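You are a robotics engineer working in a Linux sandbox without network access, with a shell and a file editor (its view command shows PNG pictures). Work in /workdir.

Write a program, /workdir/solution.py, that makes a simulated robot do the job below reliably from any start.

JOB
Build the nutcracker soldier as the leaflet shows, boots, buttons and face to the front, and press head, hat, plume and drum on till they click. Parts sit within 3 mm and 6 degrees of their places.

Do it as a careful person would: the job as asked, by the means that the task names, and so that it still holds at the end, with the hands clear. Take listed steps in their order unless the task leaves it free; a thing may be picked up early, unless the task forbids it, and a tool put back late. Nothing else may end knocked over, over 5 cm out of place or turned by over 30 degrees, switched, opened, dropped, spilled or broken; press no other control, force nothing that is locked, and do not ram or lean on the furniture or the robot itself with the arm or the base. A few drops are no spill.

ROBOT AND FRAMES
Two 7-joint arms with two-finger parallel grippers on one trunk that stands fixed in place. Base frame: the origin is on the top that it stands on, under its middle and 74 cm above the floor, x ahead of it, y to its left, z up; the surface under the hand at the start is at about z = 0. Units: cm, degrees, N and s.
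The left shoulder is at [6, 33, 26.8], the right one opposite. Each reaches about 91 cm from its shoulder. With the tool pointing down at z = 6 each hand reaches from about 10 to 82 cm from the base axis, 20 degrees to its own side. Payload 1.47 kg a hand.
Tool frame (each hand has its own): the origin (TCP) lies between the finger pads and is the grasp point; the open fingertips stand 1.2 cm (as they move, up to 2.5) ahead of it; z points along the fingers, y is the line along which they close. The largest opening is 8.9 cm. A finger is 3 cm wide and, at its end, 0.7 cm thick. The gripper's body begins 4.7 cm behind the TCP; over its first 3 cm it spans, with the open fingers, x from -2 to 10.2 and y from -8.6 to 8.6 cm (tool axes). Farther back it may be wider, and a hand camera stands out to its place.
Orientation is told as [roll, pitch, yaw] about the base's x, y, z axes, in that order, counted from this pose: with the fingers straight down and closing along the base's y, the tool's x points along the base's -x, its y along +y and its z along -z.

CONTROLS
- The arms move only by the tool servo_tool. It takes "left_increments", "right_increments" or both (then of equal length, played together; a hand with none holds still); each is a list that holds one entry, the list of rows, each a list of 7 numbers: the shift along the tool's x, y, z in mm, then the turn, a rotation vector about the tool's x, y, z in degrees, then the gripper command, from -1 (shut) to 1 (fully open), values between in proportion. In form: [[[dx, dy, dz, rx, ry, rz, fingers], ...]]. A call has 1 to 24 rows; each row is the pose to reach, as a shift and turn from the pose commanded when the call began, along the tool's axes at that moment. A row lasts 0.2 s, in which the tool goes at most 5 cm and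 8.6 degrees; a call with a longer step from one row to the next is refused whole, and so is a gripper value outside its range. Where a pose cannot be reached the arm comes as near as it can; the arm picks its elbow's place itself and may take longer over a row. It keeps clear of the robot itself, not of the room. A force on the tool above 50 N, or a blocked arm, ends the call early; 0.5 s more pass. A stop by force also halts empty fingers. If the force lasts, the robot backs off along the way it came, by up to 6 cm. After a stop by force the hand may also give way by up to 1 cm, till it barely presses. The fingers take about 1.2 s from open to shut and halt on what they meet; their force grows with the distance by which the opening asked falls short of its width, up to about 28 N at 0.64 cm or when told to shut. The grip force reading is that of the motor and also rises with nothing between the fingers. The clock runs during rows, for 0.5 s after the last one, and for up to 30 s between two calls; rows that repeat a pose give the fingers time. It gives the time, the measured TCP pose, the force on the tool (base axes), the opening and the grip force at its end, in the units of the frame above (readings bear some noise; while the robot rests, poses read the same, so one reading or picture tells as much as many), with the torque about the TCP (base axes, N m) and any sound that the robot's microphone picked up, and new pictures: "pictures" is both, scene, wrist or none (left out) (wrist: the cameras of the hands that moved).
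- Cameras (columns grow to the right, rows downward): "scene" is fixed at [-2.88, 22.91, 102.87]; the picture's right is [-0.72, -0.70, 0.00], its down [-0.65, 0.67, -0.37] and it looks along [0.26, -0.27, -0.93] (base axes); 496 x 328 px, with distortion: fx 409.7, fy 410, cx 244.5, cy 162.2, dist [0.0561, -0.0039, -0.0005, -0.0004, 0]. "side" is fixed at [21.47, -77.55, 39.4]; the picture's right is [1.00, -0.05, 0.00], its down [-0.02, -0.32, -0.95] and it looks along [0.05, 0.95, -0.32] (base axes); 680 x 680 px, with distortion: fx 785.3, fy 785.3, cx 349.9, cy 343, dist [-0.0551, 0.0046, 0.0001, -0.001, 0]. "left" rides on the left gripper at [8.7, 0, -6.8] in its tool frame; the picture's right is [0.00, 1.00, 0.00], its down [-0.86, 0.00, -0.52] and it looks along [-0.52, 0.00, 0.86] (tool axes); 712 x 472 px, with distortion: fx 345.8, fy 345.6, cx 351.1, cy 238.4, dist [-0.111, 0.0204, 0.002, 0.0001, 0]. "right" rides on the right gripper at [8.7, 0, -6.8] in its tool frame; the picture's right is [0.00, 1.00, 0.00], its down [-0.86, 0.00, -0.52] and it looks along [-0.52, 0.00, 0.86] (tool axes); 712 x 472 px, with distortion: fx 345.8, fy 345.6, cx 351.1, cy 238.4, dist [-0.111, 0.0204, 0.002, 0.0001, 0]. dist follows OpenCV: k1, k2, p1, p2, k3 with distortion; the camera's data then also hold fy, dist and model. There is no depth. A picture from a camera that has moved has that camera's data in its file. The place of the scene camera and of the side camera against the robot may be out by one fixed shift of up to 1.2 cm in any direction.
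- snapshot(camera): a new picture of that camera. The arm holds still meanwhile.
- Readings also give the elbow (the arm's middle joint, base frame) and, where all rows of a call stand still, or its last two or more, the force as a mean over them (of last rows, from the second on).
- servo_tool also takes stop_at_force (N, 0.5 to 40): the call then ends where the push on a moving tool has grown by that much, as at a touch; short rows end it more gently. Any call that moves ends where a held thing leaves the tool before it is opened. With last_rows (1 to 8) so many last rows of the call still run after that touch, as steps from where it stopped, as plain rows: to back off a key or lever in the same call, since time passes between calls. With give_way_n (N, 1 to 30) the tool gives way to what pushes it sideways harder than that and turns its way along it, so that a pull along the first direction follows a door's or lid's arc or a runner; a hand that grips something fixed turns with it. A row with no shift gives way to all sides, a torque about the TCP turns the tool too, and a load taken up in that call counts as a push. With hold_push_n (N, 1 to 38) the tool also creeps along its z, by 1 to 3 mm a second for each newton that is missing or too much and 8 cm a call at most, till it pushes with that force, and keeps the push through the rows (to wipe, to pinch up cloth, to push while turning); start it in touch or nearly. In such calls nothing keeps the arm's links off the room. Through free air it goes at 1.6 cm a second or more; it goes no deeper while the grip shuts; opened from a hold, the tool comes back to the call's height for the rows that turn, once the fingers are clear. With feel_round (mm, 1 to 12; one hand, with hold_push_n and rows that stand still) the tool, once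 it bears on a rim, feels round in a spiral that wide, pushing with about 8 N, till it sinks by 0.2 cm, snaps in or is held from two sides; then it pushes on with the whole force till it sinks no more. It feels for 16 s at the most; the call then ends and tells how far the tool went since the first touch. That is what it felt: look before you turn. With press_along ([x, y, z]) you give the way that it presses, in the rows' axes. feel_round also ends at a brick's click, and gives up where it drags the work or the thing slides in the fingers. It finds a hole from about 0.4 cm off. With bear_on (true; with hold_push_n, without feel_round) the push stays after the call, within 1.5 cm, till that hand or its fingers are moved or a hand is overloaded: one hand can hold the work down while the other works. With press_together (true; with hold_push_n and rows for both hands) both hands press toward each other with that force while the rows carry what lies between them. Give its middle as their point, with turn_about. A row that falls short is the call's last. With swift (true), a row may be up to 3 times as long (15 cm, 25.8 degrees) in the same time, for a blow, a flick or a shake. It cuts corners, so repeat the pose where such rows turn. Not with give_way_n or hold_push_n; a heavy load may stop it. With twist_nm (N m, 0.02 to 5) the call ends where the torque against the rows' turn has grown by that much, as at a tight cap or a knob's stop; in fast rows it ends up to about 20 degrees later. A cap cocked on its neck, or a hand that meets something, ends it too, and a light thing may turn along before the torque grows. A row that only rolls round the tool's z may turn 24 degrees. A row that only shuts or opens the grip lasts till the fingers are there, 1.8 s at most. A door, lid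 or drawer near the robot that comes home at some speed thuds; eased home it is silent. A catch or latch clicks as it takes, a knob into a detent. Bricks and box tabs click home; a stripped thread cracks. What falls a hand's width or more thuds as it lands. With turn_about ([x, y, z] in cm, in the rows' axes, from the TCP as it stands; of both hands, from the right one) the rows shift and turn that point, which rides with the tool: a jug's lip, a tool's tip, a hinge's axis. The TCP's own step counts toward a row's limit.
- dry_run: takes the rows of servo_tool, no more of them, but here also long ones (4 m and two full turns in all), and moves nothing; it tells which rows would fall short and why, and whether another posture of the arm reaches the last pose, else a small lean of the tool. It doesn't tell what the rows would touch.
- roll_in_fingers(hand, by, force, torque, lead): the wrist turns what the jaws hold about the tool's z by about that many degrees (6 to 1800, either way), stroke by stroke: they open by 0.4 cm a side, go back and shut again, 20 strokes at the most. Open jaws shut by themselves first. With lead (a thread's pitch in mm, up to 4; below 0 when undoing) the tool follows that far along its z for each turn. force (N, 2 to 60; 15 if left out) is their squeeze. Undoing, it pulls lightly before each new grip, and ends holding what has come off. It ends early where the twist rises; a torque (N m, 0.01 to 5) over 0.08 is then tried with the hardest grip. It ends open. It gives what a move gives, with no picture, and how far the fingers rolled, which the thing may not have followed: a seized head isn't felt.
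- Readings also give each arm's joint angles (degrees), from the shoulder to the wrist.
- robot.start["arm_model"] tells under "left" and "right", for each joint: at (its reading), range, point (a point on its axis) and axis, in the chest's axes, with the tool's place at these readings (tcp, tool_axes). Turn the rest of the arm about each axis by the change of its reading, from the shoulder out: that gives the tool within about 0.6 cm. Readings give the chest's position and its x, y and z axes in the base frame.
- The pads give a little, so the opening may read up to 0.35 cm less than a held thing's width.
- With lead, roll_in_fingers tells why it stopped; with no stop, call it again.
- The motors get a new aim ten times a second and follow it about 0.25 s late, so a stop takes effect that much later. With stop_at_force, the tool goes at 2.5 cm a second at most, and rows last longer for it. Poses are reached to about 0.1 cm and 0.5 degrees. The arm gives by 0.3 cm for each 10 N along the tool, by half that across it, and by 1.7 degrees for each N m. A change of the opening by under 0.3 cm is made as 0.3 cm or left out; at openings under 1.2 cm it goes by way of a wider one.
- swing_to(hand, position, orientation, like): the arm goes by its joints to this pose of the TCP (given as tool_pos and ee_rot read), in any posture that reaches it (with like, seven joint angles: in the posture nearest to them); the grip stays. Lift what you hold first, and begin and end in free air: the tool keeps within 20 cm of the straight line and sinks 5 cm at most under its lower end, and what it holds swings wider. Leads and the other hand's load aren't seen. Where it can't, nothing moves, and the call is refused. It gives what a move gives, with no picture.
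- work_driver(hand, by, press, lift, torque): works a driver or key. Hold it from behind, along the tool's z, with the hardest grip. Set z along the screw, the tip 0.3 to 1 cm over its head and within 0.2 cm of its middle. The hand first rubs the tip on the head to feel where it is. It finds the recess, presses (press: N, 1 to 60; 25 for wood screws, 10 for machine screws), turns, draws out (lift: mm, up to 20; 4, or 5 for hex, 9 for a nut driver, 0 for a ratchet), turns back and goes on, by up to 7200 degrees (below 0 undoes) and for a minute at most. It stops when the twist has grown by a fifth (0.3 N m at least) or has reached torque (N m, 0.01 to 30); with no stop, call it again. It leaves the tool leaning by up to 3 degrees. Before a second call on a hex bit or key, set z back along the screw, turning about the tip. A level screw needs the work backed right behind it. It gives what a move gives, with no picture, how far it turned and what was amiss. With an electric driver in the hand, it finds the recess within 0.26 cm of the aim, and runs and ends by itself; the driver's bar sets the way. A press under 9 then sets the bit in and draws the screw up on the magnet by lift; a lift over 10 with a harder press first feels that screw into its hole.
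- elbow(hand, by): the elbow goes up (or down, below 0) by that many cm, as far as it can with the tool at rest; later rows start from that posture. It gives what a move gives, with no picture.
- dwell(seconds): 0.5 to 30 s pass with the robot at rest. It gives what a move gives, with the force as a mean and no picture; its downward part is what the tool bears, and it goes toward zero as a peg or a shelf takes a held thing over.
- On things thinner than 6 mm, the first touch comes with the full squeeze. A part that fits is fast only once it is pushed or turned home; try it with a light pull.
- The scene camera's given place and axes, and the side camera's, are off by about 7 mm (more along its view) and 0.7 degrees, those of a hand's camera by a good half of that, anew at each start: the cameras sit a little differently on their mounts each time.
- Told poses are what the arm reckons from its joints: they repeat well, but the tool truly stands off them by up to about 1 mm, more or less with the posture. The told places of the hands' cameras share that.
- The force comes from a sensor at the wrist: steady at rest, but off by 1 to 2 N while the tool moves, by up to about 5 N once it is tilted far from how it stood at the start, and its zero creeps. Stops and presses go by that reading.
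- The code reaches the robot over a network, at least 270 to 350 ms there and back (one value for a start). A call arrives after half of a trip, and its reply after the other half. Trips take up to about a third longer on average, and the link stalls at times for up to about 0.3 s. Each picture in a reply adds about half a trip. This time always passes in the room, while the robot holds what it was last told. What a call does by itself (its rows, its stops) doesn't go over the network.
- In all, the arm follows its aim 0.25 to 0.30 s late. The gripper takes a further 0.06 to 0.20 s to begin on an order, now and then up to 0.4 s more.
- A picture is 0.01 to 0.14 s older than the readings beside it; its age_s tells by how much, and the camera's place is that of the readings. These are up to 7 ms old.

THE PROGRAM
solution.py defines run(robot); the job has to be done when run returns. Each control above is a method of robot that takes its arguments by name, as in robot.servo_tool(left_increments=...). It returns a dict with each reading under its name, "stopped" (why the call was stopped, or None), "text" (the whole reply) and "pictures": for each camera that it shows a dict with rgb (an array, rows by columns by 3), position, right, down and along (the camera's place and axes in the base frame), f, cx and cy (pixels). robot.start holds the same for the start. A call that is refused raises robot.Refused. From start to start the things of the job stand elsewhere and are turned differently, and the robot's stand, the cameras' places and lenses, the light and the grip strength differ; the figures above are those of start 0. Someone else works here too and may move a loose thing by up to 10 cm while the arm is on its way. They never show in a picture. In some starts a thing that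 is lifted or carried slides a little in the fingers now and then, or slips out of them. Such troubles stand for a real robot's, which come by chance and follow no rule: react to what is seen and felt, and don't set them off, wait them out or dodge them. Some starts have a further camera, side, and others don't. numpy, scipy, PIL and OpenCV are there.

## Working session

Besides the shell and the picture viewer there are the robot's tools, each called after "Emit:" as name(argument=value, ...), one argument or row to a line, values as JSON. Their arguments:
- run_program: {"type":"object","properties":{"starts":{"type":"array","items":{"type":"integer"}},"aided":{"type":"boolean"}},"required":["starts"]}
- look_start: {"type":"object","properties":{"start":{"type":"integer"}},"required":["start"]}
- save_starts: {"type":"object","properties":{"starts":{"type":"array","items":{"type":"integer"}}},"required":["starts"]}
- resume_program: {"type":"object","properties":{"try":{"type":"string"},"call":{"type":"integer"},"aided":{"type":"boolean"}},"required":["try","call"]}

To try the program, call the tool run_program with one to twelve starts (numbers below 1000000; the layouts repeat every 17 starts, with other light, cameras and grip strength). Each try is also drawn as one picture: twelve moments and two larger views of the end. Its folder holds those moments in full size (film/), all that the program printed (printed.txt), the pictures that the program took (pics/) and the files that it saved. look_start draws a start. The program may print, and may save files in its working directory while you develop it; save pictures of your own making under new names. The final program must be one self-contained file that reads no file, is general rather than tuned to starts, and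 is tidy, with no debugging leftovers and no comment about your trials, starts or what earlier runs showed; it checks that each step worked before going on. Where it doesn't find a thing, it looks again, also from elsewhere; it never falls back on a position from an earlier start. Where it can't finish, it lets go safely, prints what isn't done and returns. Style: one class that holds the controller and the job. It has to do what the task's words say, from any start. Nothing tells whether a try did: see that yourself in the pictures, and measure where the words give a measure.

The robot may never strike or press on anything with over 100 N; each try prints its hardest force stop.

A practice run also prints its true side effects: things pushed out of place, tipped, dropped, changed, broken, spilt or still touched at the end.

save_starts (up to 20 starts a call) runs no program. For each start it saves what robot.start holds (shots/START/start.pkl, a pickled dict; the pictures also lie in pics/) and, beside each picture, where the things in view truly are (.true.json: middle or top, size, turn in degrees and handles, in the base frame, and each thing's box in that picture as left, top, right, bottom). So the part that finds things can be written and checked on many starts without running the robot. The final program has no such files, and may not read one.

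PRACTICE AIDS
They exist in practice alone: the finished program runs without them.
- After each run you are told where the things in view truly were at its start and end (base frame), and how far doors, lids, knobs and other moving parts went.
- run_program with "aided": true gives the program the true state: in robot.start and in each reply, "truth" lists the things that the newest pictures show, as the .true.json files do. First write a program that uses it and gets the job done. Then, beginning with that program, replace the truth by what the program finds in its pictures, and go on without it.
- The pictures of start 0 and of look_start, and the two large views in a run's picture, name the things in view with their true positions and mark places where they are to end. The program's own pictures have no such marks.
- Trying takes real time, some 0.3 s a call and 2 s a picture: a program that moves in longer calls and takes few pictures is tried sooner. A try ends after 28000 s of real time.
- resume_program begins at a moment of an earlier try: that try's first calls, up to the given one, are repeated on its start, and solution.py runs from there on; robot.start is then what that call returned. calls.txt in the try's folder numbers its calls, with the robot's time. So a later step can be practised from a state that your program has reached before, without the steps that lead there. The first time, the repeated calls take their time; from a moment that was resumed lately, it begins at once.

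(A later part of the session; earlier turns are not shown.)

```bash
cd /workdir/dev; cat p4_job.py
```

```text
    # ------------------------------------------------------------------- keeping track

    def picture(self, hand):
        if hand not in self.state.get("pictures", {}):
            self.state = {**self.state, "pictures": self.call("snapshot", camera=hand)["pictures"]}
        return self.view_from(hand, self.state["pictures"][hand])

    def observe(self, hand):
        """Takes in this hand's newest picture, and notes things that have left their places."""
        view = self.picture(hand)
        self.backdrop([view])
        gain = (view.costs[TABLE] - np.take_along_axis(view.costs, view.behind[None], 0)[0]).clip(-3, 3)
        shown = [(view.owner == number) & ~np.isin(view.behind, (WHITE, SKIN)) for number in range(len(THINGS))]
        for thing, cells in zip(self.things.values(), shown):
            if not (thing.hand or thing.seat or thing.name in REGIONS) and cells.sum() > 250:
                thing.lost |= gain[cells].mean(dtype=float) < -0.5 and self.has_moved(thing, view)
        return view

    def has_moved(self, thing, view):
        """Whether the view shows that a thing is gone from its place, or lies beside it."""
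        self.backdrop([view], skip=[thing.name])
        steps = 0.4 * np.array(list(product(range(-8, 9), range(-8, 9), [0])))
        merit, shown = self.likeness(thing.shape, moved_by([thing.pose] * len(steps), steps), [view], 3)
        near = np.abs(steps).max(1) < 0.5
        area = shown[near].mean()
        if area < 100 or merit[near].max() > max(-0.3 * area, merit.max() - 0.4 * area):
            return False
        return merit.max() > 0.3 * area or self.edges_shown(thing, view) < 0.4

    def edges_shown(self, thing, view):
        """The share of a thing's edges that the view shows where they are expected."""
        pose = thing.pose
        share = self.fit([Record(things=[thing], frame=pose, slack=(0.1, 0.1, 0.1, 1, 1, 3))], [view], (4, 2))[0]
        thing.pose = pose
        return share

    def refind(self, thing, views, within):
        """Gives a lost thing its likeliest pose round its place; tells whether that can be trusted."""
        middle = self.middle(thing)[:2].clip(*np.transpose(WHOLE_TABLE))
        region = [(max(low, at - within), min(high, at + within)) for (low, high), at in zip(WHOLE_TABLE, middle)]
        self.backdrop(views, skip=[other.name for other in self.stack(thing) + self.lost_things()])
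        poses = self.guesses(thing, views, region)
        if not thing.shape.tilts:
            poses = poses[:1] @ spins(Z, [0, 180])
            poses = poses[[np.argmin(gap(thing.pose, poses)[1])]]
        return self.choose(thing, poses, views)

    def look_for(self, thing, views, within):
        """Looks for a lost thing in the views, and then closely if it has fallen or is in doubt."""
        last, rack = thing.pose, self.things["rack"]
        self.backdrop(views)
        if not rack.lost:
            self.fit([self.at_rest(rack)], views, (6, 3))
        found = self.refind(thing, views, within)
        self.note('refind', thing.name, found, self.middle(thing), '%.0f' % angle_between(thing.pose[:3, 2], Z))
        if thing.kind in STEPS and not (found and thing.pose[2, 2] > 0.97 and gap(last, thing.pose)[0] < 3):
            close = self.views_of(self.middle(thing), self.all_round(), 50, 21)
            views = close + views[:8 * (len(close) < 3)]
            found = self.refind(thing, views, 4.0)
            self.note('closely', thing.name, found, len(close), self.middle(thing), '%.0f' % angle_between(thing.pose[:3, 2], Z))
        thing.lost, thing.views, thing.studied = not found, list(views), False
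        if thing.lost:
            self.shift_stack(thing, last)
            return
        for seat in self.free_seats(thing):
            away, tilt, _ = self.deviation(thing, seat)
            if np.linalg.norm(away) < seat.depth - 0.45 and tilt < 25:
                thing.seat, thing.fault = seat, 1.0

    @staticmethod
    def middle(thing):
        return transform(thing.pose, (0, 0, thing.shape.height / 2))

    def lost_things(self):
        return [thing for thing in self.things.values() if thing.lost]

    def views_of(self, target, headings, slope=55, distance=26, hands=HANDS):
        """Pictures of a place from these headings, by the loaded hand or else the handier one."""
        views = []
        hands = [hand for hand in HANDS if self.load(hand)] or hands
        for heading in headings:
            plans = []
            for hand in hands:
                poses, grid = self.viewpoints(hand, target, heading + np.arange(-45, 46, 15),
                                              (slope, slope + 15), (distance, distance + 5, distance + 12))
                balls = self.carried_balls(hand)
                costs = np.abs(grid - [heading, slope, distance]) @ [1 / 30, 1 / 15, 1 / 6] + self.parked(hand)
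                costs[self.room(poses, balls, enough=2.0) < 1.5] = np.inf
                plans.append(self.cheapest(hand, poses[:, None], costs, balls, self.parked_balls(OTHER[hand])))
            plan = min(filter(None, plans), key=lambda each: each.cost, default=None)
            if plan and plan.cost < MARGINAL and self.park(OTHER[plan.hand]) and self.travel(plan.hand, plan, "wrist"):
                views.append(self.observe(plan.hand))
        return views

    def all_round(self):
        return self.random.uniform(0, 120) + np.array([0, 120, 240])

    def recover(self):
        """Finds lost things again, near their last places or anywhere on the table; tells if it did."""
        self.empty_hands()
        for _ in range(3):
            for thing in self.lost_things():
                views = self.views_of(thing.pose[:3, 3] * [1, 1, 0], self.all_round())
                if len(views) > 1:
                    self.look_for(thing, views, 13.0)
            views = self.survey() if self.lost_things() else []
            for thing in self.lost_things():
                self.look_for(thing, views, np.inf)
        return not self.lost_things()

    def facing(self, thing):
        """The heading along which a camera looks at a thing's marks."""
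        toward = thing.pose[:3, :3] @ (0.6 * Z - thing.shape.front[0])
        return np.degrees(np.arctan2(toward[1], toward[0]))

    def study(self, thing):
        """Measures closely which way a loose part is turned, from where its marks show."""
        close = []
        for _ in range(3 * bool(thing.shape.marks)):
            before = thing.pose
            views = self.views_of(transform(before, (0, 0, thing.shape.marks.points[:, 2].mean())),
                                  self.facing(thing) + np.array([-35, 35]), 40, 18)
            thing.lost |= any(self.has_moved(thing, view) for view in views)
            if thing.lost:
                return
            close += views
            thing.views = list(close) if len(close) > 1 else thing.views + views
            self.fit([self.at_rest(thing)], thing.views, (6, 3))
            self.find_spin(thing, thing.views, self.at_rest)
            if gap(before, thing.pose)[1] < 30:
                break
        thing.studied = True

    def inspect(self, thing, view):
        """Corrects a part's pose with a close view, or notes that it is not there."""
        thing.lost |= not thing.seat and self.has_moved(thing, view)
        if not thing.lost:
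            thing.views = thing.views[-7:] + [view]
            self.fit([self.at_rest(thing)], thing.views, (4, 2))

    def held(self, thing, slack=TAKEN):
        """A held part, with its slack across the pads, along the closing line and along its axis."""
        tool, axis = self.tool(thing.hand), thing.pose[:3, 2]
        pads = transform(tool, (0, 0, fingertip(thing.shape.width) - 1.2))
        middle = thing.pose[:3, 3] + axis * (axis @ (pads - thing.pose[:3, 3]))
        across = unit(np.cross(tool[:3, 1], axis))
        return Record(things=[thing], frame=frame(across, np.cross(axis, across), axis, middle), slack=slack)

    def measure_grip(self, thing):
        """Measures how a part that was just taken sits in the fingers, which may have rolled it."""
        view = self.picture(thing.hand)
        self.backdrop([view])
        self.fit([self.held(thing, TAKEN * [1, 1, 1, 1, 1, 0.01])], [view], (6, 3))
        if self.find_spin(thing, [view], self.held) > 0.6:
            thing.taken = inverse(self.tool(thing.hand)) @ thing.pose
        self.note('grip', untwist(inverse(thing.grip) @ thing.taken))
        self.check_grip(thing, view)

    def check_grip(self, thing, view):
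        """Measures whether a part has slid in the fingers, unless other things hide much of it."""
        tool, shown = self.tool(thing.hand), []
        for skip in (THINGS, [thing.name]):
            self.backdrop([view], skip)
            shown.append(self.likeness(thing.shape, thing.pose[None], [view])[1][0])
        if shown[1] < 0.7 * shown[0]:
            self.note('hidden', '%.2f' % (shown[1] / shown[0]))
            return
        before = thing.pose = tool @ thing.taken
        firm, pivot = self.held(thing, FIRM), self.held(thing).frame
        share = self.fit([firm], [view], (4, 3, 2))[0]
        thing.grip = inverse(tool) @ thing.pose
        self.note('firm', '%.2f %.0f' % (share, firm.score), untwist(inverse(thing.taken) @ thing.grip))
        for pose in self.slipped_poses(thing, before, pivot, view, shown[1]) if share < 0.85 else ():
            thing.pose = pose
            loose = self.held(thing, SLIPPED)
            found = self.fit([loose], [view], (6, 3, 2))[0]
            if found > max(share + 0.12, 0.6) and loose.score > firm.score + 10:
                self.note('SLID', '%.2f %.0f' % (found, loose.score), untwist(inverse(before) @ thing.pose))
                thing.grip = thing.taken = inverse(tool) @ thing.pose
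                share, firm = found, loose
            if share > 0.65:
                break
        thing.pose = tool @ thing.grip

    def slipped_poses(self, thing, before, pivot, view, shown):
        """Where a held part may have slid: to where its colours show, or just along its axis."""
        for scales in ((1.0, 0.4, 0.15), (3.0, 1.5, 0.6, 0.2)):
            steps = np.zeros(6)
            for scale in scales:
                steps = steps + np.insert(self.random.normal(size=(200, 6)), 0, 0, axis=0) * SLIPPED * scale
                poses = np.array([pivot @ twist(step) @ inverse(pivot) @ before for step in steps])
                merit, area = self.likeness(thing.shape, poses, [view], 2)
                doubt = 0.02 * np.sum((steps / SLIPPED / scales[0]) ** 2, 1)
                best = np.argmax(merit / (area + 0.3 * shown + 1) - doubt)
                steps = steps[best]
            yield poses[best]
        for along in (-0.3, 0.3, -0.6, 0.6, -0.9, 0.9, -1.2, -1.5, -1.8):
            yield before @ shift(z=along)

    def check_base(self, seat, view):
        """Measures where the base of a seat stands; tells whether it was seen.

        From above the figure hides its plinth, so there it is only shifted, not turned.
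        """
        base = self.things[seat.base]
        if not base.seat:
            return self.fit([self.at_rest(base)], [view], (8, 4, 2))[0] > 0.35
        shares = []
        for thing, give, reaches in ((self.things["plinth"], 0.2, (8, 4)), (base, 0.05, (4, 2))):
            group = Record(things=self.stack(thing), frame=base.pose, slack=(give, give, 0.004, 0.02, 0.02, 0.02))
            shares += self.fit([group], [view], reaches)
        self.note('base', np.array(shares))
        return max(shares) > 0.3

    def survey_views(self, hand, stations):
        views = []
        self.park(OTHER[hand])
        for x, y, heading in stations:
            pose = shift(x, y, 36) @ turn(Z, heading) @ TOOL_DOWN
            plan = self.cheapest(hand, pose[None, None], np.zeros(1), self.carried_balls(hand),
                                 self.robot_balls(OTHER[hand]))
            if plan and self.travel(hand, plan, "wrist"):
                views.append(self.picture(hand))
        return views

    def survey(self):
        """Pictures of the whole table, from each hand in turn."""
        stations = np.array([(24, 14, 0), (28, 24, 90), (32, 22, 180), (28, 32, 270)])
        return self.survey_views("left", stations) + self.survey_views("right", stations * [1, -1, -1])

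    # --------------------------------------------------------------- planning a transfer

    def goal(self, seat):
        return self.things[seat.base].pose @ seat.offset if seat.base else seat.offset

    def way_out(self, seat):
        return self.goal(seat)[:3, :3] @ seat.way if seat.base else Z

    def tightness(self, tools, thing, wider, least):
        """A cost for each tool pose (..., 4, 4) by the room round a hand that opens at a part."""
        width = thing.shape.width
        closed = hand_balls(width)
        balls = np.vstack([hand_balls(width + wider), closed[closed[:, 2] > fingertip(width) - 0.5]])
        room = self.room(tools, balls, skip=[thing.name])
        return np.where(room > least, np.maximum(0.9 - room, 0) + 5 * np.maximum(0.25 - room, 0), np.inf)

    def pick_paths(self, thing, tools):
        """For grasps (n, 4, 4): look from above, come in along the fingers, grip and lift."""
        balls = hand_balls(thing.shape.width + thing.gape)
        back = tools @ shift(z=-7.0)
        lowest = (transform(back, balls[:, :3])[..., 2] - balls[:, 3]).min(-1)
        look = moved_by(back, np.outer(np.maximum(11 - lowest, 0.5), Z))
        return np.stack([look, back, tools @ shift(z=-3.0), tools, moved_by(tools, 4 * Z)], 1)

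    def place_paths(self, seat, tools):
        """For the tool's poses (n, 4, 4) at a seat: look, hover, push home and draw back."""
        goal = self.goal(seat)
        way = self.way_out(seat)
        outward = unit((goal[:3, 3] - transform(self.things["plinth"].pose, (0, 0.8, 0))) * [1, 1, 0])
        aside = 1.2 * outward * (seat.base == "plinth" and abs(seat.offset[0, 3]) > 1)
        hover = moved_by(tools, (seat.depth + 0.4) * way)
        look = moved_by(hover, 2.4 * Z + aside + 4.0 * way * [1, 1, 0])
        return np.stack([look, hover, tools, tools @ shift(z=-6.0)], 1)

    def path_costs(self, hand, thing, paths, wider):
        """What it costs this arm to follow paths (n, k, 4, 4) while the other one is parked."""
        balls = hand_balls(thing.shape.width + wider)
        cost = np.full(len(paths), np.inf)
        clear = self.room(densify(paths, 3.5, 15.0), balls, skip=[thing.name]).min(1) > 0.05
        if clear.any():
            cost[clear] = self.assess(hand, paths[clear], balls, self.parked_balls(OTHER[hand]))[0]
        for failed_hand, tool in self.failures:
            distance, angle = gap(tool, paths[:, -2])
            cost += 4.0 * (failed_hand == hand) * (distance < 2) * (angle < 20)
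        return np.where(cost < MARGINAL + 7, cost, np.inf)

    def plan_transfer(self, thing, seats):
        """The best hand, grasp and seat for a part, or None if no single grasp will do."""
        if not seats:
            return None
        grasps, own = grasp_choices(thing.shape, thing.pose)
        poses = [thing.pose] + [self.goal(seat) for seat in seats]
        costs, usable = np.full((len(poses),) + own.shape, np.inf), np.isfinite(own)
        costs[0][usable] = own[usable] + self.tightness(poses[0] @ grasps[usable], thing, thing.gape, 0.12)
        usable = np.isfinite(costs[0])
        index, pairs, twirls = np.arange(costs.size).reshape(costs.shape), [], []
        for stage, seat in enumerate(seats, 1):
            free = seat.any_spin or (thing.shape.turns_freely and seat.base)
            wanted = np.broadcast_to(usable.any(1, keepdims=True), own.shape) if free else usable
            costs[stage][wanted] = self.tightness(poses[stage] @ grasps[wanted], thing, RELEASE, 0.12)
            twirls += [(stage, twirl) for twirl in range(len(AZIMUTHS) if free else 1)]
        for stage, twirl in twirls:
            both = np.stack([index[0], np.roll(index[stage], twirl, axis=1)], -1)
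            best = costs.ravel()[both].sum(-1).argmin(-1)
            pairs.append(np.take_along_axis(both, best[..., None, None], 2).reshape(-1, 2))
        pairs = np.vstack(pairs)
        pairs = pairs[np.isfinite(costs.ravel()[pairs].sum(1))]
        strain = np.full((2, costs.size), np.nan)
        resting_hand = np.array([[0.4 * self.parked(hand)] for hand in HANDS])
        while len(pairs):
            total = (costs.ravel() + np.nan_to_num(strain, nan=0.5, posinf=np.inf))[:, pairs].sum(2) + resting_hand
            side, best = np.unravel_index(total.argmin(), total.shape)
            if np.isinf(total[side, best]):
                break
            if not np.isnan(strain[side, pairs[best]]).any():
                return Record(hand=HANDS[side], cost=total[side, best], seat=seats[pairs[best, 1] // own.size - 1],
                              grasp=grasps.reshape(-1, 4, 4)[pairs[best, 0]], gape=thing.gape)
            queue = pairs[np.argsort(total[side])[:np.isfinite(total[side]).sum()]].ravel()
            queue = np.array(list(dict.fromkeys(queue[np.isnan(strain[side, queue])]))[:48])
            for stage in np.unique(queue // own.size):
                some = queue[queue // own.size == stage]
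                tools = poses[stage] @ grasps.reshape(-1, 4, 4)[some % own.size]
                paths = self.place_paths(seats[stage - 1], tools) if stage else self.pick_paths(thing, tools)
                strain[side, some] = self.path_costs(HANDS[side], thing, paths, RELEASE if stage else thing.gape)
        return None

    def open_spots(self, thing):
        """The freest place of the table on either side of the robot."""
        places = np.stack(np.meshgrid(np.arange(16, 46, 2), np.arange(-24, 37, 2), [2.0]), -1).reshape(-1, 3)
        room = distance_to(self.obstacles([thing.name]) + STAND, places, 15.0) - 0.05 * np.abs(places[:, 0] - 28)
        best = [np.argmax(room - 100 * (side * places[:, 1] < 0)) for side in (1, -1)]
        return [shift(*places[k, :2]) for k in best if room[k] > thing.shape.height / 2 + 2]

    def stands(self, thing):
        """Seats in which a part can stand upright to be gripped anew: the rack, or the table."""
        if thing.kind not in RACK_HOLES:
            return [seat_on(None, spot, 0.3, any_spin=True) for spot in self.open_spots(thing)]
        y, z = RACK_HOLES[thing.kind]
        seats = [seat_on("rack", shift(x, y, z), RACK_TOP - z, any_spin=True) for x in (-3, 3)]
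        mouths = np.array([transform(self.goal(seat), (0, 0, seat.depth + 1)) for seat in seats])
        return [seat for seat, room in zip(seats, distance_to(self.obstacles(["rack"]), mouths)) if room > 2.5]

    def beds(self, thing):
        """Seats in which a part that has fallen is laid down again in the open, at any heading."""
        spin = np.degrees(np.arctan2(thing.pose[2, 0], thing.pose[2, 1] + 0.02))
        poses = resting(thing.shape, np.array([(0, 0, 0, tilt, spin) for tilt in range(75, 106)], float))
        lying = poses[transform(poses, (0, 0, thing.shape.height / 2))[:, 2].argmin()]
        return [seat_on(None, spot @ heading @ lying, 0.3, any_spin=thing.kind not in RACK_HOLES)
                for spot in self.open_spots(thing) for heading in spins(Z, np.arange(0, 360, 45))]

    def plan_from(self, thing, pose, seats):
        """What it would cost to take a part from this pose to one of the seats."""
        actual, thing.pose = thing.pose, pose
        plan = self.plan_transfer(thing, seats)
        thing.pose = actual
        return plan.cost if plan else np.inf

    def plan_step(self, thing, seats):
        """The next transfer of a part: to one of its seats, or to where it can be gripped anew."""
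        plans = [self.plan_transfer(thing, seats)]
        if plans[0] and plans[0].cost < 5.5:
            return plans[0]
        stands = self.stands(thing)
        plans.append(self.plan_transfer(thing, stands))
        if plans[1]:
            plans[1].cost += 3.5
        if thing.pose[2, 2] < 0.97 and all(not plan or plan.cost > MARGINAL for plan in plans):
            for bed in self.beds(thing):
                plans.append(self.plan_transfer(thing, [bed]))
                if plans[-1]:
                    plans[-1].cost += min(self.plan_from(thing, bed.offset, seats),
                                          self.plan_from(thing, bed.offset, stands) + 3.5)
        return min((plan for plan in plans if plan and np.isfinite(plan.cost)),
                   key=lambda plan: plan.cost, default=None)

    def first_of(self, parts, seats):
        """Which of two like parts goes first, and into which seat, so that both go most easily."""
        if len(parts) == 1:
            return parts[0], seats
        options = []
        for (first, second), (mine, other) in product((parts, parts[::-1]), (seats, seats[::-1])):
            actual, cost = first.pose, min(self.plan_from(first, first.pose, [mine]), 9)
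            if cost == 9 and not self.plan_transfer(first, self.stands(first)):
                cost = 20
            first.pose = self.goal(mine)
            options.append((cost + min(self.plan_from(second, second.pose, [other]), 9), first, [mine]))
            first.pose = actual
        return min(options, key=lambda option: option[0])[1:]
```

```bash
cd /workdir/runs; grep -nE "INJECT|DROPPED|CAUGHT|SHOVE|closely|plan None|reach|failed|gone|SLID|audit staff|standup|STOP" 032_start115/notes.txt | cut -c1-170 | tail -40; echo; grep -nE "plume" 032_start1013/notes.txt | cut -c1-170 | tail -30
```

```text
10:48 178 other leg STOP touch
13:50 185 other leg STOP touch
23:77 257 other leg SLID 0.75 67 [-0.18  0.18 -0.62 -0.85 -0.63 -1.14]
28:80 263 other leg STOP touch
39:98 314 one leg STOP touch
49:117 373 coat SLID 0.94 217 [-0.03  0.02 -0.42  0.11  0.23  0.23]
54:120 380 coat STOP touch
99:191 589 head STOP touch
101:192 590 head STOP touch
105:196 602 head reach head 24 left -0.4 8
126:221 662 hat STOP touch
145:241 709 plume STOP touch
174:266 784 staff STOP touch
178:273 800 staff audit staff 0.97 [-0.   -0.03 -0.  ] t 2.1 s -0.0 0.89
179:273 800 staff reach staff 4 left -1.9 2
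180:277 810 staff standup 0.59 [-0.25 11.36]
181:283 822 staff audit staff 0.95 [-0.01  0.05 -0.02] t 3.1 s -0.0 1.40
182:283 822 staff reach staff 0 None
183:285 826 staff audit staff 0.97 [-0.01  0.04  0.02] t 2.6 s 0.0 1.14
184:285 826 staff reach staff 0 None
185:287 830 staff audit staff 0.94 [-0.02  0.04  0.02] t 3.1 s -0.0 1.36
186:287 830 staff reach staff 0 None
187:289 834 staff audit staff 0.93 [-0.01  0.03  0.  ] t 2.4 s -0.0 1.05
188:289 834 staff reach staff 0 None
189:291 837 staff audit staff 0.97 [-0.02  0.05  0.02] t 2.7 s -0.0 1.23
190:291 837 staff reach staff 0 None
191:293 841 staff audit staff 0.93 [-0.01  0.04 -0.01] t 2.3 s -0.0 1.02
192:293 841 staff reach staff 0 None
193:295 845 staff audit staff 0.96 [-0.01  0.04  0.02] t 2.4 s -0.0 1.04
202:304 867 drum STOP touch
205:306 874 drum STOP touch
209:312 890 next audit staff 0.98 [-0.02  0.04 -0.02] t 2.8 s -0.0 1.24
229:320 927 next audit staff 0.99 [-0.02  0.09 -0.04] t 2.6 s -0.0 1.33
240:320 927 other arm reach other arm 94 left -0.7 131
243:332 965 next audit staff 0.98 [-0.02  0.05 -0.03] t 2.7 s 0.0 1.24

390:665 1903 plume audit hat 0.97 [-0.01 -0.   -0.  ] t 0.2 s -0.0 0.03
391:665 1903 plume audit plume 0.99 [-0.   0.   0.1] t 0.3 s -0.0 0.04
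392:665 1903 plume reach plume 24 right -0.5 6
393:670 1914 plume press [0.05 0.07 0.19] [-0.2 -0.5  5. ] None
394:671 1916 plume press [0.02 0.05 0.18] [-0.2 -0.3  6.4] None
395:672 1917 plume press [0.   0.07 0.17] [-0.1 -0.5  9.3] None
396:673 1918 plume press [0.02 0.03 0.17] [-0.1 -0.1 10.7] None
397:674 1920 plume press [0.03 0.04 0.16] [-0.3 -0.3 13.5] None
398:675 1921 plume press [0.01 0.09 0.16] [-0.2 -0.8 16.6] None
399:676 1923 plume press [0.03 0.08 0.16] [-0.3 -0.7 19.3] None
400:677 1924 plume press [0.06 0.05 0.17] [-0.3 -0.1 20.7] None
401:678 1926 plume press [0.03 0.06 0.16] [-0.2 -0.3 23.3] None
402:680 1928 plume STOP stopped in row 5 (right hand): the held thing left the tool; the comma
403:682 1934 plume audit hat 0.96 [-0.01  0.   -0.01] t 0.2 s -0.0 0.03
404:682 1934 plume audit plume 0.95 [0.01 0.01 0.1 ] t 0.3 s -0.0 0.05
405:682 1934 plume reach plume 24 right -0.5 6
406:687 1945 plume press [-0.01  0.02  0.2 ] [ 0.1 -0.3  6.2] None
407:688 1946 plume press [0.05 0.   0.2 ] [-0.1 -0.3  7.6] None
408:689 1948 plume press [0.04 0.08 0.18] [-0.2 -0.7 10.3] None
409:690 1949 plume press [0.05 0.05 0.17] [-0.2 -0.6 11.7] None
410:691 1950 plume press [0.01 0.06 0.17] [-0.1 -0.6 14.6] None
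411:692 1952 plume press [-0.    0.03  0.15] [-0.2 -0.6 17.3] None
412:693 1953 plume press [0.05 0.07 0.15] [-0.3 -0.9 18.8] None
413:694 1955 plume press [0.06 0.08 0.14] [-0.3 -1.1 21.5] None
414:695 1956 plume press [-0.    0.03  0.14] [-0.1 -0.6 23.8] None
415:697 1959 plume STOP stopped in row 5 (right hand): the held thing left the tool; the comma
416:699 1964 plume audit hat 0.98 [-0.01  0.01 -0.01] t 0.1 s -0.0 0.06
417:699 1964 plume audit plume 0.97 [0.   0.   0.09] t 0.3 s -0.0 0.05
439:722 2021 next audit plume 0.94 [0.02 0.02 0.1 ] t 0.3 s -0.0 0.11
458:750 2100 next audit plume 0.00 [ 0.  0. -0.] t 0.0 s -0.0 0.00
```

```bash
cd /workdir/runs; grep -nE "plume|INJECT|DROPPED|gone" 032_start1013/notes.txt | cut -c1-190 | sed -n 1,75p
```

```text
165:299 894 plume plan 1.6 left hat 3.7 [  0.14  -0.24   4.32  83.33 144.33 -10.97]
166:304 909 plume inspect 0.11 1.2 []
167:308 917 plume grip [ 0.01 -0.06 -0.01 -0.35  1.01 -0.34]
168:308 917 plume firm 1.00 38 [-0.   -0.   -0.   -0.    0.06 -0.01]
169:311 924 plume firm 0.98 38 [-0.    0.    0.    0.02  0.03 -0.  ]
170:311 924 plume base [0.88 0.97]
171:311 924 plume line True [-0.   -0.01  3.98 -0.14  0.11 -0.2 ] [-0.    0.    0.    0.02  0.03 -0.  ]
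172:312 926 plume firm 0.94 35 [ 0.01  0.01  0.    0.06 -0.05  0.  ]
173:312 926 plume base [0.87 0.97]
174:312 926 plume line True [-0.01 -0.03  1.61 -0.1   0.02 -0.19] [ 0.01  0.01  0.    0.06 -0.05  0.  ]
175:313 929 plume in [-0.19 -0.01 -0.71  0.12 -0.07  0.17] 0.74
176:314 931 plume STOP touch
177:314 931 plume home 0.22
178:315 932 plume press [ 0.06 -0.05  0.2 ] [0.  0.1 3.4] None
179:316 934 plume press [ 0.02 -0.03  0.18] [0.  0.  4.9] None
180:317 935 plume HEARD snap
181:317 935 plume press [ 0.02 -0.03  0.1 ] [0.  0.3 7.5] snap
182:323 951 plume audit hat 0.86 [-0.   -0.01  0.  ] t 0.1 s -0.0 0.03
183:323 951 plume audit plume 0.98 [ 0.   -0.01  0.1 ] t 0.2 s -0.0 0.34
187:325 957 next audit plume 0.95 [ 0.   -0.01  0.16] t 0.5 s 0.0 0.54
196:333 978 staff INJECT staff [31.47 29.41 12.37] z 12
197:335 982 staff DROPPED staff
225:394 1194 staff gone plume 0.0
230:394 1194 staff recover ['plume']
231:399 1216 staff refind plume False [41.52 -0.27  0.97] 111
232:406 1236 staff closely plume False 3 [44.88 -3.52  0.72] 90
236:424 1288 staff refind plume True [27.72  7.69 23.66] 0
242:428 1299 staff gone plume 0.0
247:428 1299 staff recover ['plume']
248:433 1317 staff refind plume True [27.98  8.04  2.97] 126
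249:439 1338 staff closely plume True 3 [28.35  7.35  3.51] 149
286:505 1519 plume plan None
287:505 1519 plume reach plume 0 None
288:505 1519 plume recover ['plume']
289:511 1571 plume refind plume False [41.46  5.7   0.91] 70
290:517 1596 plume closely plume False 3 [41.69  6.19  1.04] 65
291:530 1640 plume refind plume True [27.7   7.69 23.66] 0
292:535 1659 plume closely plume True 3 [27.69  7.71 23.63] 0
293:535 1659 plume still lost []
294:535 1659 plume straighten 2.1
295:537 1667 plume inspect 0.02 0.0 []
296:546 1686 plume audit hat 0.97 [-0.01  0.01 -0.02] t 0.1 s -0.0 0.08
297:546 1686 plume audit plume 0.96 [-0.01  0.01  0.09] t 0.1 s -0.0 0.03
298:546 1686 plume reach plume 24 right -0.5 5
299:551 1698 plume press [0.08 0.04 0.2 ] [-0.2 -0.6  6.2] None
300:552 1699 plume press [0.05 0.03 0.2 ] [-0.1 -0.6  7.7] None
301:553 1700 plume press [0.04 0.06 0.19] [-0.2 -0.9 10.6] None
302:554 1702 plume press [-0.    0.06  0.18] [ 0.  -0.7 13.3] None
303:555 1703 plume press [0.05 0.06 0.18] [-0.3 -0.8 14.7] None
304:556 1705 plume press [0.04 0.03 0.17] [-0.2 -0.5 17.2] None
305:557 1706 plume press [0.05 0.07 0.16] [-0.3 -1.  20. ] None
306:558 1708 plume press [-0.01  0.05  0.16] [ 0.  -0.8 21.1] None
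307:559 1709 plume press [0.03 0.03 0.17] [-0.3 -0.7 23.8] None
308:561 1712 plume STOP stopped in row 5 (right hand): the held thing left the tool; the comma
309:563 1717 plume audit hat 0.96 [-0.01 -0.    0.01] t 0.2 s 0.0 0.04
310:563 1717 plume audit plume 0.96 [-0.01 -0.01  0.1 ] t 0.2 s -0.0 0.04
311:563 1717 plume reach plume 24 right -0.5 5
312:568 1728 plume press [0.01 0.09 0.18] [-0.2 -0.7  6. ] None
313:569 1730 plume press [0.01 0.04 0.17] [-0.2 -0.3  7.5] None
314:570 1731 plume press [0.06 0.03 0.16] [-0.3 -0.3 10.3] None
315:571 1733 plume press [0.06 0.03 0.15] [-0.4 -0.1 11.8] None
316:572 1734 plume press [0.01 0.06 0.15] [-0.2 -0.5 14.6] None
317:573 1736 plume press [0.03 0.07 0.14] [-0.2 -0.6 17.2] None
318:574 1737 plume press [0.02 0.06 0.14] [-0.1 -0.5 18.5] None
319:575 1738 plume press [0.03 0.03 0.13] [-0.1 -0.2 20.9] None
320:576 1740 plume press [-0.02  0.04  0.14] [-0.1 -0.5 23.7] None
321:578 1743 plume STOP stopped in row 5 (right hand): the held thing left the tool; the comma
322:580 1748 plume audit hat 0.95 [-0.01 -0.01 -0.01] t 0.2 s -0.0 0.05
323:580 1748 plume audit plume 0.96 [-0.   -0.01  0.1 ] t 0.1 s 0.0 0.03
324:580 1748 plume reach plume 24 right -0.5 5
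325:585 1759 plume press [0.   0.07 0.17] [0.3 0.7 3.9] None
326:586 1760 plume press [0.04 0.03 0.16] [0.  0.5 5.4] None
327:587 1762 plume press [0.03 0.01 0.15] [0.1 0.6 8.2] None
328:588 1763 plume press [0.03 0.07 0.15] [ 0.  -0.2  9.8] None
329:589 1764 plume press [-0.01  0.08  0.14] [ 0.1 -0.2 12.6] None
```

```bash
cd /workdir/dev; cat p2_motion.py | sed -n 250,407p
```

```text
            self.aim[hand] = poses[-1] @ twist(miss / min(self.landings[hand], 8))
        return reply

    def move(self, hand, waypoints, pace=4.4, pictures="none", **options):
        """Moves the tool in straight lines through the waypoints, 'pace' cm a row; tells if it got through."""
        poses = densify([self.aim[hand], *waypoints], pace, min(7.0, 4 * pace + 1))[1:]
        while len(poses):
            count = min(len(poses), 23, 1 + np.argmax(np.append(gap(poses[0], poses)[1], 180) > 150))
            now, poses = poses[:count], poses[count:]
            reply = self.servo(hand, now, pictures="none" if len(poses) else pictures, **options)
            if reply["stopped"] or (len(poses) and not self.arrived(hand, now[-1])):
                return False
        return True

    def set_fingers(self, hand, opening):
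        self.asked[hand] = opening
        self.servo(hand, self.aim[hand][None], pictures="none")

    def tools_at(self, hand, joints):
        return self.links(hand, joints)[:, 6] @ self.arms[hand].tool

    def swing(self, hand, posture):
        """Goes to a posture by the joints. Where that is refused, rows take the tool part of the way."""
        pose = self.tools_at(hand, posture[None])[0]
        angles = Rotation.from_matrix((pose @ TOOL_DOWN)[:3, :3]).as_euler("xyz", degrees=True)
        for share in (0.35, 0.5, 1.0):
            try:
                self.call("swing_to", hand=hand, position=pose[:3, 3].tolist(),
                          orientation=angles.tolist(), like=posture.tolist())
                break
            except self.robot.Refused:
                steps = np.outer(np.linspace(0, share, 9)[1:], posture - self.joints(hand))
                self.move(hand, self.tools_at(hand, self.joints(hand) + steps))
        there = self.arrived(hand, pose)
        self.aim[hand], self.landings[hand] = (pose, 5) if there else (self.tool(hand), 1)
        return there

    def arrived(self, hand, pose):
        distance, angle = gap(self.tool(hand), pose)
        return distance < 0.3 and angle < 1.5

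    def carried_balls(self, hand):
        balls, load = hand_balls(self.opening(hand)), self.load(hand)
        return np.vstack([balls, self.load_balls(load, load.grip)]) if load else balls

    def straight_route(self, hand, path, entry, avoid):
        """Waypoints to the path's start that need no change of posture, if there are any."""
        here, balls = self.tool(hand), self.carried_balls(hand)
        routes = [[path[0]]]
        for lift in (6.0, 14.0):
            height = max(here[2, 3], path[0][2, 3]) + lift
            routes.append([shift(z=height - here[2, 3]) @ here,
                           shift(z=height - path[0][2, 3]) @ path[0], path[0]])
        routes.append([self.overhead(here[None], balls, 0.0)[0], entry, path[0]])
        for route in routes:
            poses = densify([here, *route], 1.5, 6.0)
            room = self.room(poses, balls, avoid=avoid, enough=2.5)
            from_ends = np.minimum(*(np.linalg.norm(poses[:, :3, 3] - end[:3, 3], axis=1)
                                     + 0.15 * gap(end, poses)[1] for end in (here, path[0])))
            if (room < np.minimum(min(room[0], room[-1], 0.6) - 0.15 + 0.2 * from_ends, 2.0)).any():
                continue
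            dense = densify([here, *route, *path[1:]], 4.0, 12.0)[1:]
            cost = self.follow(hand, dense[None], self.joints(hand)[None], avoid)[0][0]
            if cost < 2.6:
                return route
        return None

    def climb(self, hand, avoid):
        """Takes the hand up to travelling height, by another way if the arm falls short."""
        balls, untried = self.carried_balls(hand), list(product(range(3), (0.0, 0.6)))

        def fault(route):
            poses = densify([here, *route], 2.0, 12.0)[1:]
            cost = self.follow(hand, poses[None], self.joints(hand)[None], avoid)[0][0]
            return 10 * max(-self.room(poses, balls, avoid=avoid).min(), 0) + (cost > MARGINAL) + np.isinf(cost)

        for _ in range(3):
            here = self.tool(hand)
            if self.overhead(here[None], balls, 0.0)[0][2, 3] < here[2, 3] + 1:
                return
            outward = unit((here[:3, 3] - self.arms[hand].point[0]) * [1, 1, 0])
            firsts = np.array([here, here @ shift(z=-6.0), moved_by(here, 7 * (outward + Z))])
            routes = [[firsts[k], self.overhead(firsts[k, None], balls, inward)[0]] for k, inward in untried]
            best = int(np.argmin([fault(route) for route in routes]))
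            self.move(hand, routes[best])
            del untried[best]

    def swing_room(self, hand, postures, avoid):
        """The least room round the hand and the arm on a swing through these postures."""
        joints = np.vstack([np.linspace(first, last, 3 + int(np.abs(last - first).max() / 6))
                            for first, last in zip(postures, postures[1:])])[1:-1]
        arm, tools = self.arms[hand], self.tools_at(hand, joints)
        centres = self.arm_balls(hand, joints)[:, arm.link > 1]
        room = np.minimum(self.room_beside(centres, avoid), distance_to(self.obstacles() + STAND, centres))
        return min(self.room(tools, self.carried_balls(hand), avoid=avoid, enough=3.0).min(),
                   (room - arm.radius[arm.link > 1]).min(), tools[:, 2, 3].min() - 20)

    def swing_over(self, hand, posture, avoid):
        """Changes posture at travelling height, in a higher or wider arc if need be."""
        here = self.joints(hand)
        detours = [[]] + [[(here + posture) / 2 - [out, back, 0, up, 0, 0, 0]]
                          for out, back, up in ((0, 0, 20), (0, 15, 20), (25, 0, 25), (35, 15, 35), (0, 20, 50))]
        rooms = []
        for detour in detours:
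            rooms.append(self.swing_room(hand, [here, *detour, posture], avoid))
            if rooms[-1] > 2:
                break
        return max(rooms) > 0 and all(self.swing(hand, each) for each in [*detours[np.argmax(rooms)], posture])

    def parked(self, hand):
        return np.abs(self.joints(hand) - PARKED)[:6].max() < 20

    def park(self, hand):
        """Takes an arm out of the other one's way; tells whether it is."""
        if not self.parked(hand):
            avoid = self.robot_balls(OTHER[hand])
            self.climb(hand, avoid)
            self.swing_over(hand, np.append(PARKED[:6], self.joints(hand)[6].clip(-160, 160)), avoid)
        return self.parked(hand)

    def travel(self, hand, plan, pictures="none"):
        """Brings the hand to the start of a planned path."""
        avoid = self.robot_balls(OTHER[hand])
        route = self.straight_route(hand, plan.path, plan.entry, avoid)
        if route is None:
            self.climb(hand, avoid)
            if not self.swing_over(hand, plan.posture, avoid):
                return False
            route = [plan.path[0]]
        self.move(hand, route, pictures=pictures)
        return self.arrived(hand, plan.path[0])

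    def cheapest(self, hand, paths, costs, balls, avoid, batch=24):
        """The best of these paths (n, k, 4, 4) that the arm can follow, or None."""
        best = None
        order = np.argsort(costs)
        order = order[np.isfinite(costs[order])]
        for first in range(0, min(len(order), 12 * batch), batch):
            some = order[first:first + batch]
            if best and costs[some[0]] + 0.5 > best.cost:
                break
            strain, entry, posture = self.assess(hand, paths[some], balls, avoid)
            k = np.argmin(strain + costs[some])
            if strain[k] + costs[some[k]] < (best.cost if best else np.inf):
                best = Record(hand=hand, index=some[k], path=paths[some[k]], entry=entry[k],
                              posture=posture[k], cost=strain[k] + costs[some[k]])
        return best

    def viewpoints(self, hand, target, headings, slopes, distances, raised=8.0):
        """Tool poses from which the camera sees the target, a little above the fingers."""
        grid = np.stack(np.meshgrid(headings, slopes, distances, indexing="ij"), -1).reshape(-1, 3)
        poses = []
        for heading, slope, distance in grid:
            level = turn(Z, heading) @ frame(Y, Z, X, np.zeros(3))
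            poses.append(shift(*target) @ level @ turn(X, slope) @ shift(z=-distance)
                         @ turn(X, -raised) @ inverse(self.mount[hand]))
        return np.array(poses), grid
```

```bash
cd /workdir/runs; sed -n 196,250p 032_start1013/notes.txt | cut -c1-170; cd ../dev; cat rp.py | head -70
```

```text
333 978 staff INJECT staff [31.47 29.41 12.37] z 12
335 982 staff DROPPED staff
335 982 staff put failed
336 986 staff recover ['staff']
345 1011 staff refind staff True [27.34 16.52  2.01] 86
351 1033 staff closely staff True 3 [27.48 16.95  1.99] 85
351 1033 staff still lost []
351 1033 staff plan 1.6 right plinth 4.5 [ -0.97   1.68   6.32 104.25 -60.21  80.  ]
353 1040 staff inspect 0.00 0.0 ['staff']
353 1040 staff recover ['staff']
358 1061 staff refind staff True [26.49 14.13  2.18] 86
363 1078 staff closely staff True 3 [26.61 14.31  2.1 ] 86
363 1078 staff still lost []
363 1078 staff plan None
363 1078 staff reach staff 2999 right 2.9 1005
368 1115 staff STOP touch
368 1115 staff SHOVE staff [26.61 14.31  2.1 ] [-2.61  0.72  0.11]
369 1119 staff recover ['staff']
376 1144 staff refind staff True [25.89 16.59  2.02] 86
383 1164 staff closely staff True 3 [25.92 16.47  2.04] 86
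383 1164 staff still lost []
383 1164 staff plan 1.6 right plinth 4.7 [ -1.37   1.37   6.32 115.34 -47.81  88.5 ]
387 1175 staff inspect 0.02 0.1 []
391 1184 staff grip [ 0.08 -0.07  0.02 -0.31 -0.46  4.02]
391 1184 staff firm 0.82 82 [-0.    0.    0.    0.02  0.01  0.13]
391 1184 staff put failed
394 1194 staff audit coat 0.73 [ 0.01 -0.04 -0.02] t 0.7 s -0.3 0.16
394 1194 staff audit head 0.82 [ 0.    0.02 -0.02] t 0.3 s -0.1 0.11
394 1194 staff audit hat 0.90 [0.01 0.   0.03] t 0.1 s -0.0 0.10
394 1194 staff gone plume 0.0
394 1194 staff audit one arm 0.89 [ 0.14 -0.01 -0.04] t 2.2 s -0.0 0.48
394 1194 staff audit other arm 0.98 [ 0.15  0.01 -0.07] t 3.5 s 0.1 0.58
394 1194 staff audit one leg 0.54 [-0.  0. -0.] t 0.5 s 1.8 0.32
394 1194 staff audit other leg 0.48 [-0.    0.01 -0.05] t 0.3 s -71.2 11.86
394 1194 staff recover ['plume']
399 1216 staff refind plume False [41.52 -0.27  0.97] 111
406 1236 staff closely plume False 3 [44.88 -3.52  0.72] 90
408 1239 staff REFUSED swing_to it found no way there; nothing moved {'position': array([ 23. , -62. ,  61.8]), 'orientation': array([  -0.1,    5. , -179.7]), 'like': ar
410 1242 staff REFUSED swing_to it found no way there; nothing moved {'position': array([ 23. , -62. ,  61.8]), 'orientation': array([  -0.1,    5. , -179.7]), 'like': ar
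412 1245 staff REFUSED swing_to it found no way there; nothing moved {'position': array([ 23. , -62. ,  61.8]), 'orientation': array([  -0.1,    5. , -179.7]), 'like': ar
424 1288 staff refind plume True [27.72  7.69 23.66] 0
424 1288 staff still lost []
424 1288 staff put failed
428 1299 staff audit coat 0.82 [ 0.01 -0.04  0.02] t 0.2 s -0.5 0.17
428 1299 staff audit head 0.81 [0.   0.   0.01] t 0.3 s 0.3 0.07
428 1299 staff audit hat 0.70 [-0.02 -0.01  0.  ] t 0.3 s -0.0 0.07
428 1299 staff gone plume 0.0
428 1299 staff audit one arm 0.95 [ 0.16 -0.   -0.02] t 2.5 s -0.0 0.55
428 1299 staff audit other arm 0.99 [ 0.16  0.02 -0.07] t 3.8 s 0.1 0.63
428 1299 staff audit one leg 0.45 [-0.    0.    0.02] t 0.6 s 7.8 1.31
428 1299 staff audit other leg 0.53 [-0.01  0.    0.02] t 0.6 s -72.5 12.09
428 1299 staff recover ['plume']
433 1317 staff refind plume True [27.98  8.04  2.97] 126
439 1338 staff closely plume True 3 [28.35  7.35  3.51] 149
439 1338 staff still lost []
"""replay helpers: builder with beliefs as logged after call n"""
from dev import *
from tv import compare,overlay,scene,kind_of,centre,OFF
from mont import mont,loadp
def at(run,n,L=None):
    L=L or loadp(run); b=Builder(Record(start=pickle.load(open(f'/workdir/runs/{run}/start.pkl','rb'))))
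    r=[r for t,r in L[1:] if r['n']==n][0]; last=[r for t,r in L[1:] if r['n']<=n and 'left_tool_pos' in r][-1]
    b.state={**last,'pictures':r.get('pictures',{})}; b.mount=dict(r['mount'])
    cps=sorted(int(f.split('cp')[-1][:-4]) for f in glob.glob(f'/workdir/runs/{run}/cp*.pkl')); cp=[c for c in cps if c<n]
    if cp:
        for k,t in pickle.load(open(f'/workdir/runs/{run}/cp{cp[-1]}.pkl','rb'))[0].items():
            if t['seat'] is not None: b.things[k].seat=ALLSEATS[t['seat']]
    for k,(p,h) in r['belief'].items():
        t=b.things[k]; t.pose=p; t.hand=h
        if h: t.grip=inverse(b.tool(h))@p
    V=[b.view_from(h,p) for h,p in b.state['pictures'].items()]
    return b,(V[0] if V else None),r
def crop(b,v,im,point,half=70,scale=3):
    s=transform(inverse(b.camera(v)),point); c=to_pixels(v,s[:2]/s[2]); M=np.array([[scale,0,scale*(half-c[0])],[0,scale,scale*(half-c[1])]])
    return cv2.warpAffine(im,M,(2*half*scale,)*2,flags=cv2.INTER_CUBIC),M
def shot(b,v,point,names=None,half=70,scale=3,gamma=.7):
    im,M=crop(b,v,(255*(v.rgb/255)**gamma).astype('u1'),point,half,scale); sc=scene(b)+v.robot
    for t in b.things.values():
        if t.pose is None or names is not None and t.name not in names: continue
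        e=model_edges(placed(t.shape.solids,t.pose),sc,v,b.camera(v))
        for p in to_pixels(v,e.spots)@M[:,:2].T+M[:,2]: cv2.circle(im,(int(p[0]*16),int(p[1]*16)),16,(0,255,255),-1,cv2.LINE_AA,4)
    return im
if __name__=='__main__':
    run,name=sys.argv[1],sys.argv[2].replace('_',' '); L=loadp(run); ims=[]; lab=[]
    half=int(os.environ.get('H',75))
    for n in sys.argv[3:]:
        b,v,r=at(run,int(n),L); t=b.things[name]; c=transform(t.pose,(0,0,float(os.environ.get('Z',t.shape.height/2))))
        ims.append(shot(b,v,c,None if not os.environ.get('RAW') else [],half,max(1,round(230/half)))); q=compare(t,r['truth']) if 'truth' in r else None
        lab.append(n+(' d%s y%.0f t%.0f'%(np.round(q[0],2),q[1],q[2]) if q else ''))
    mont(ims,min(4,len(ims)),labels=lab)
```

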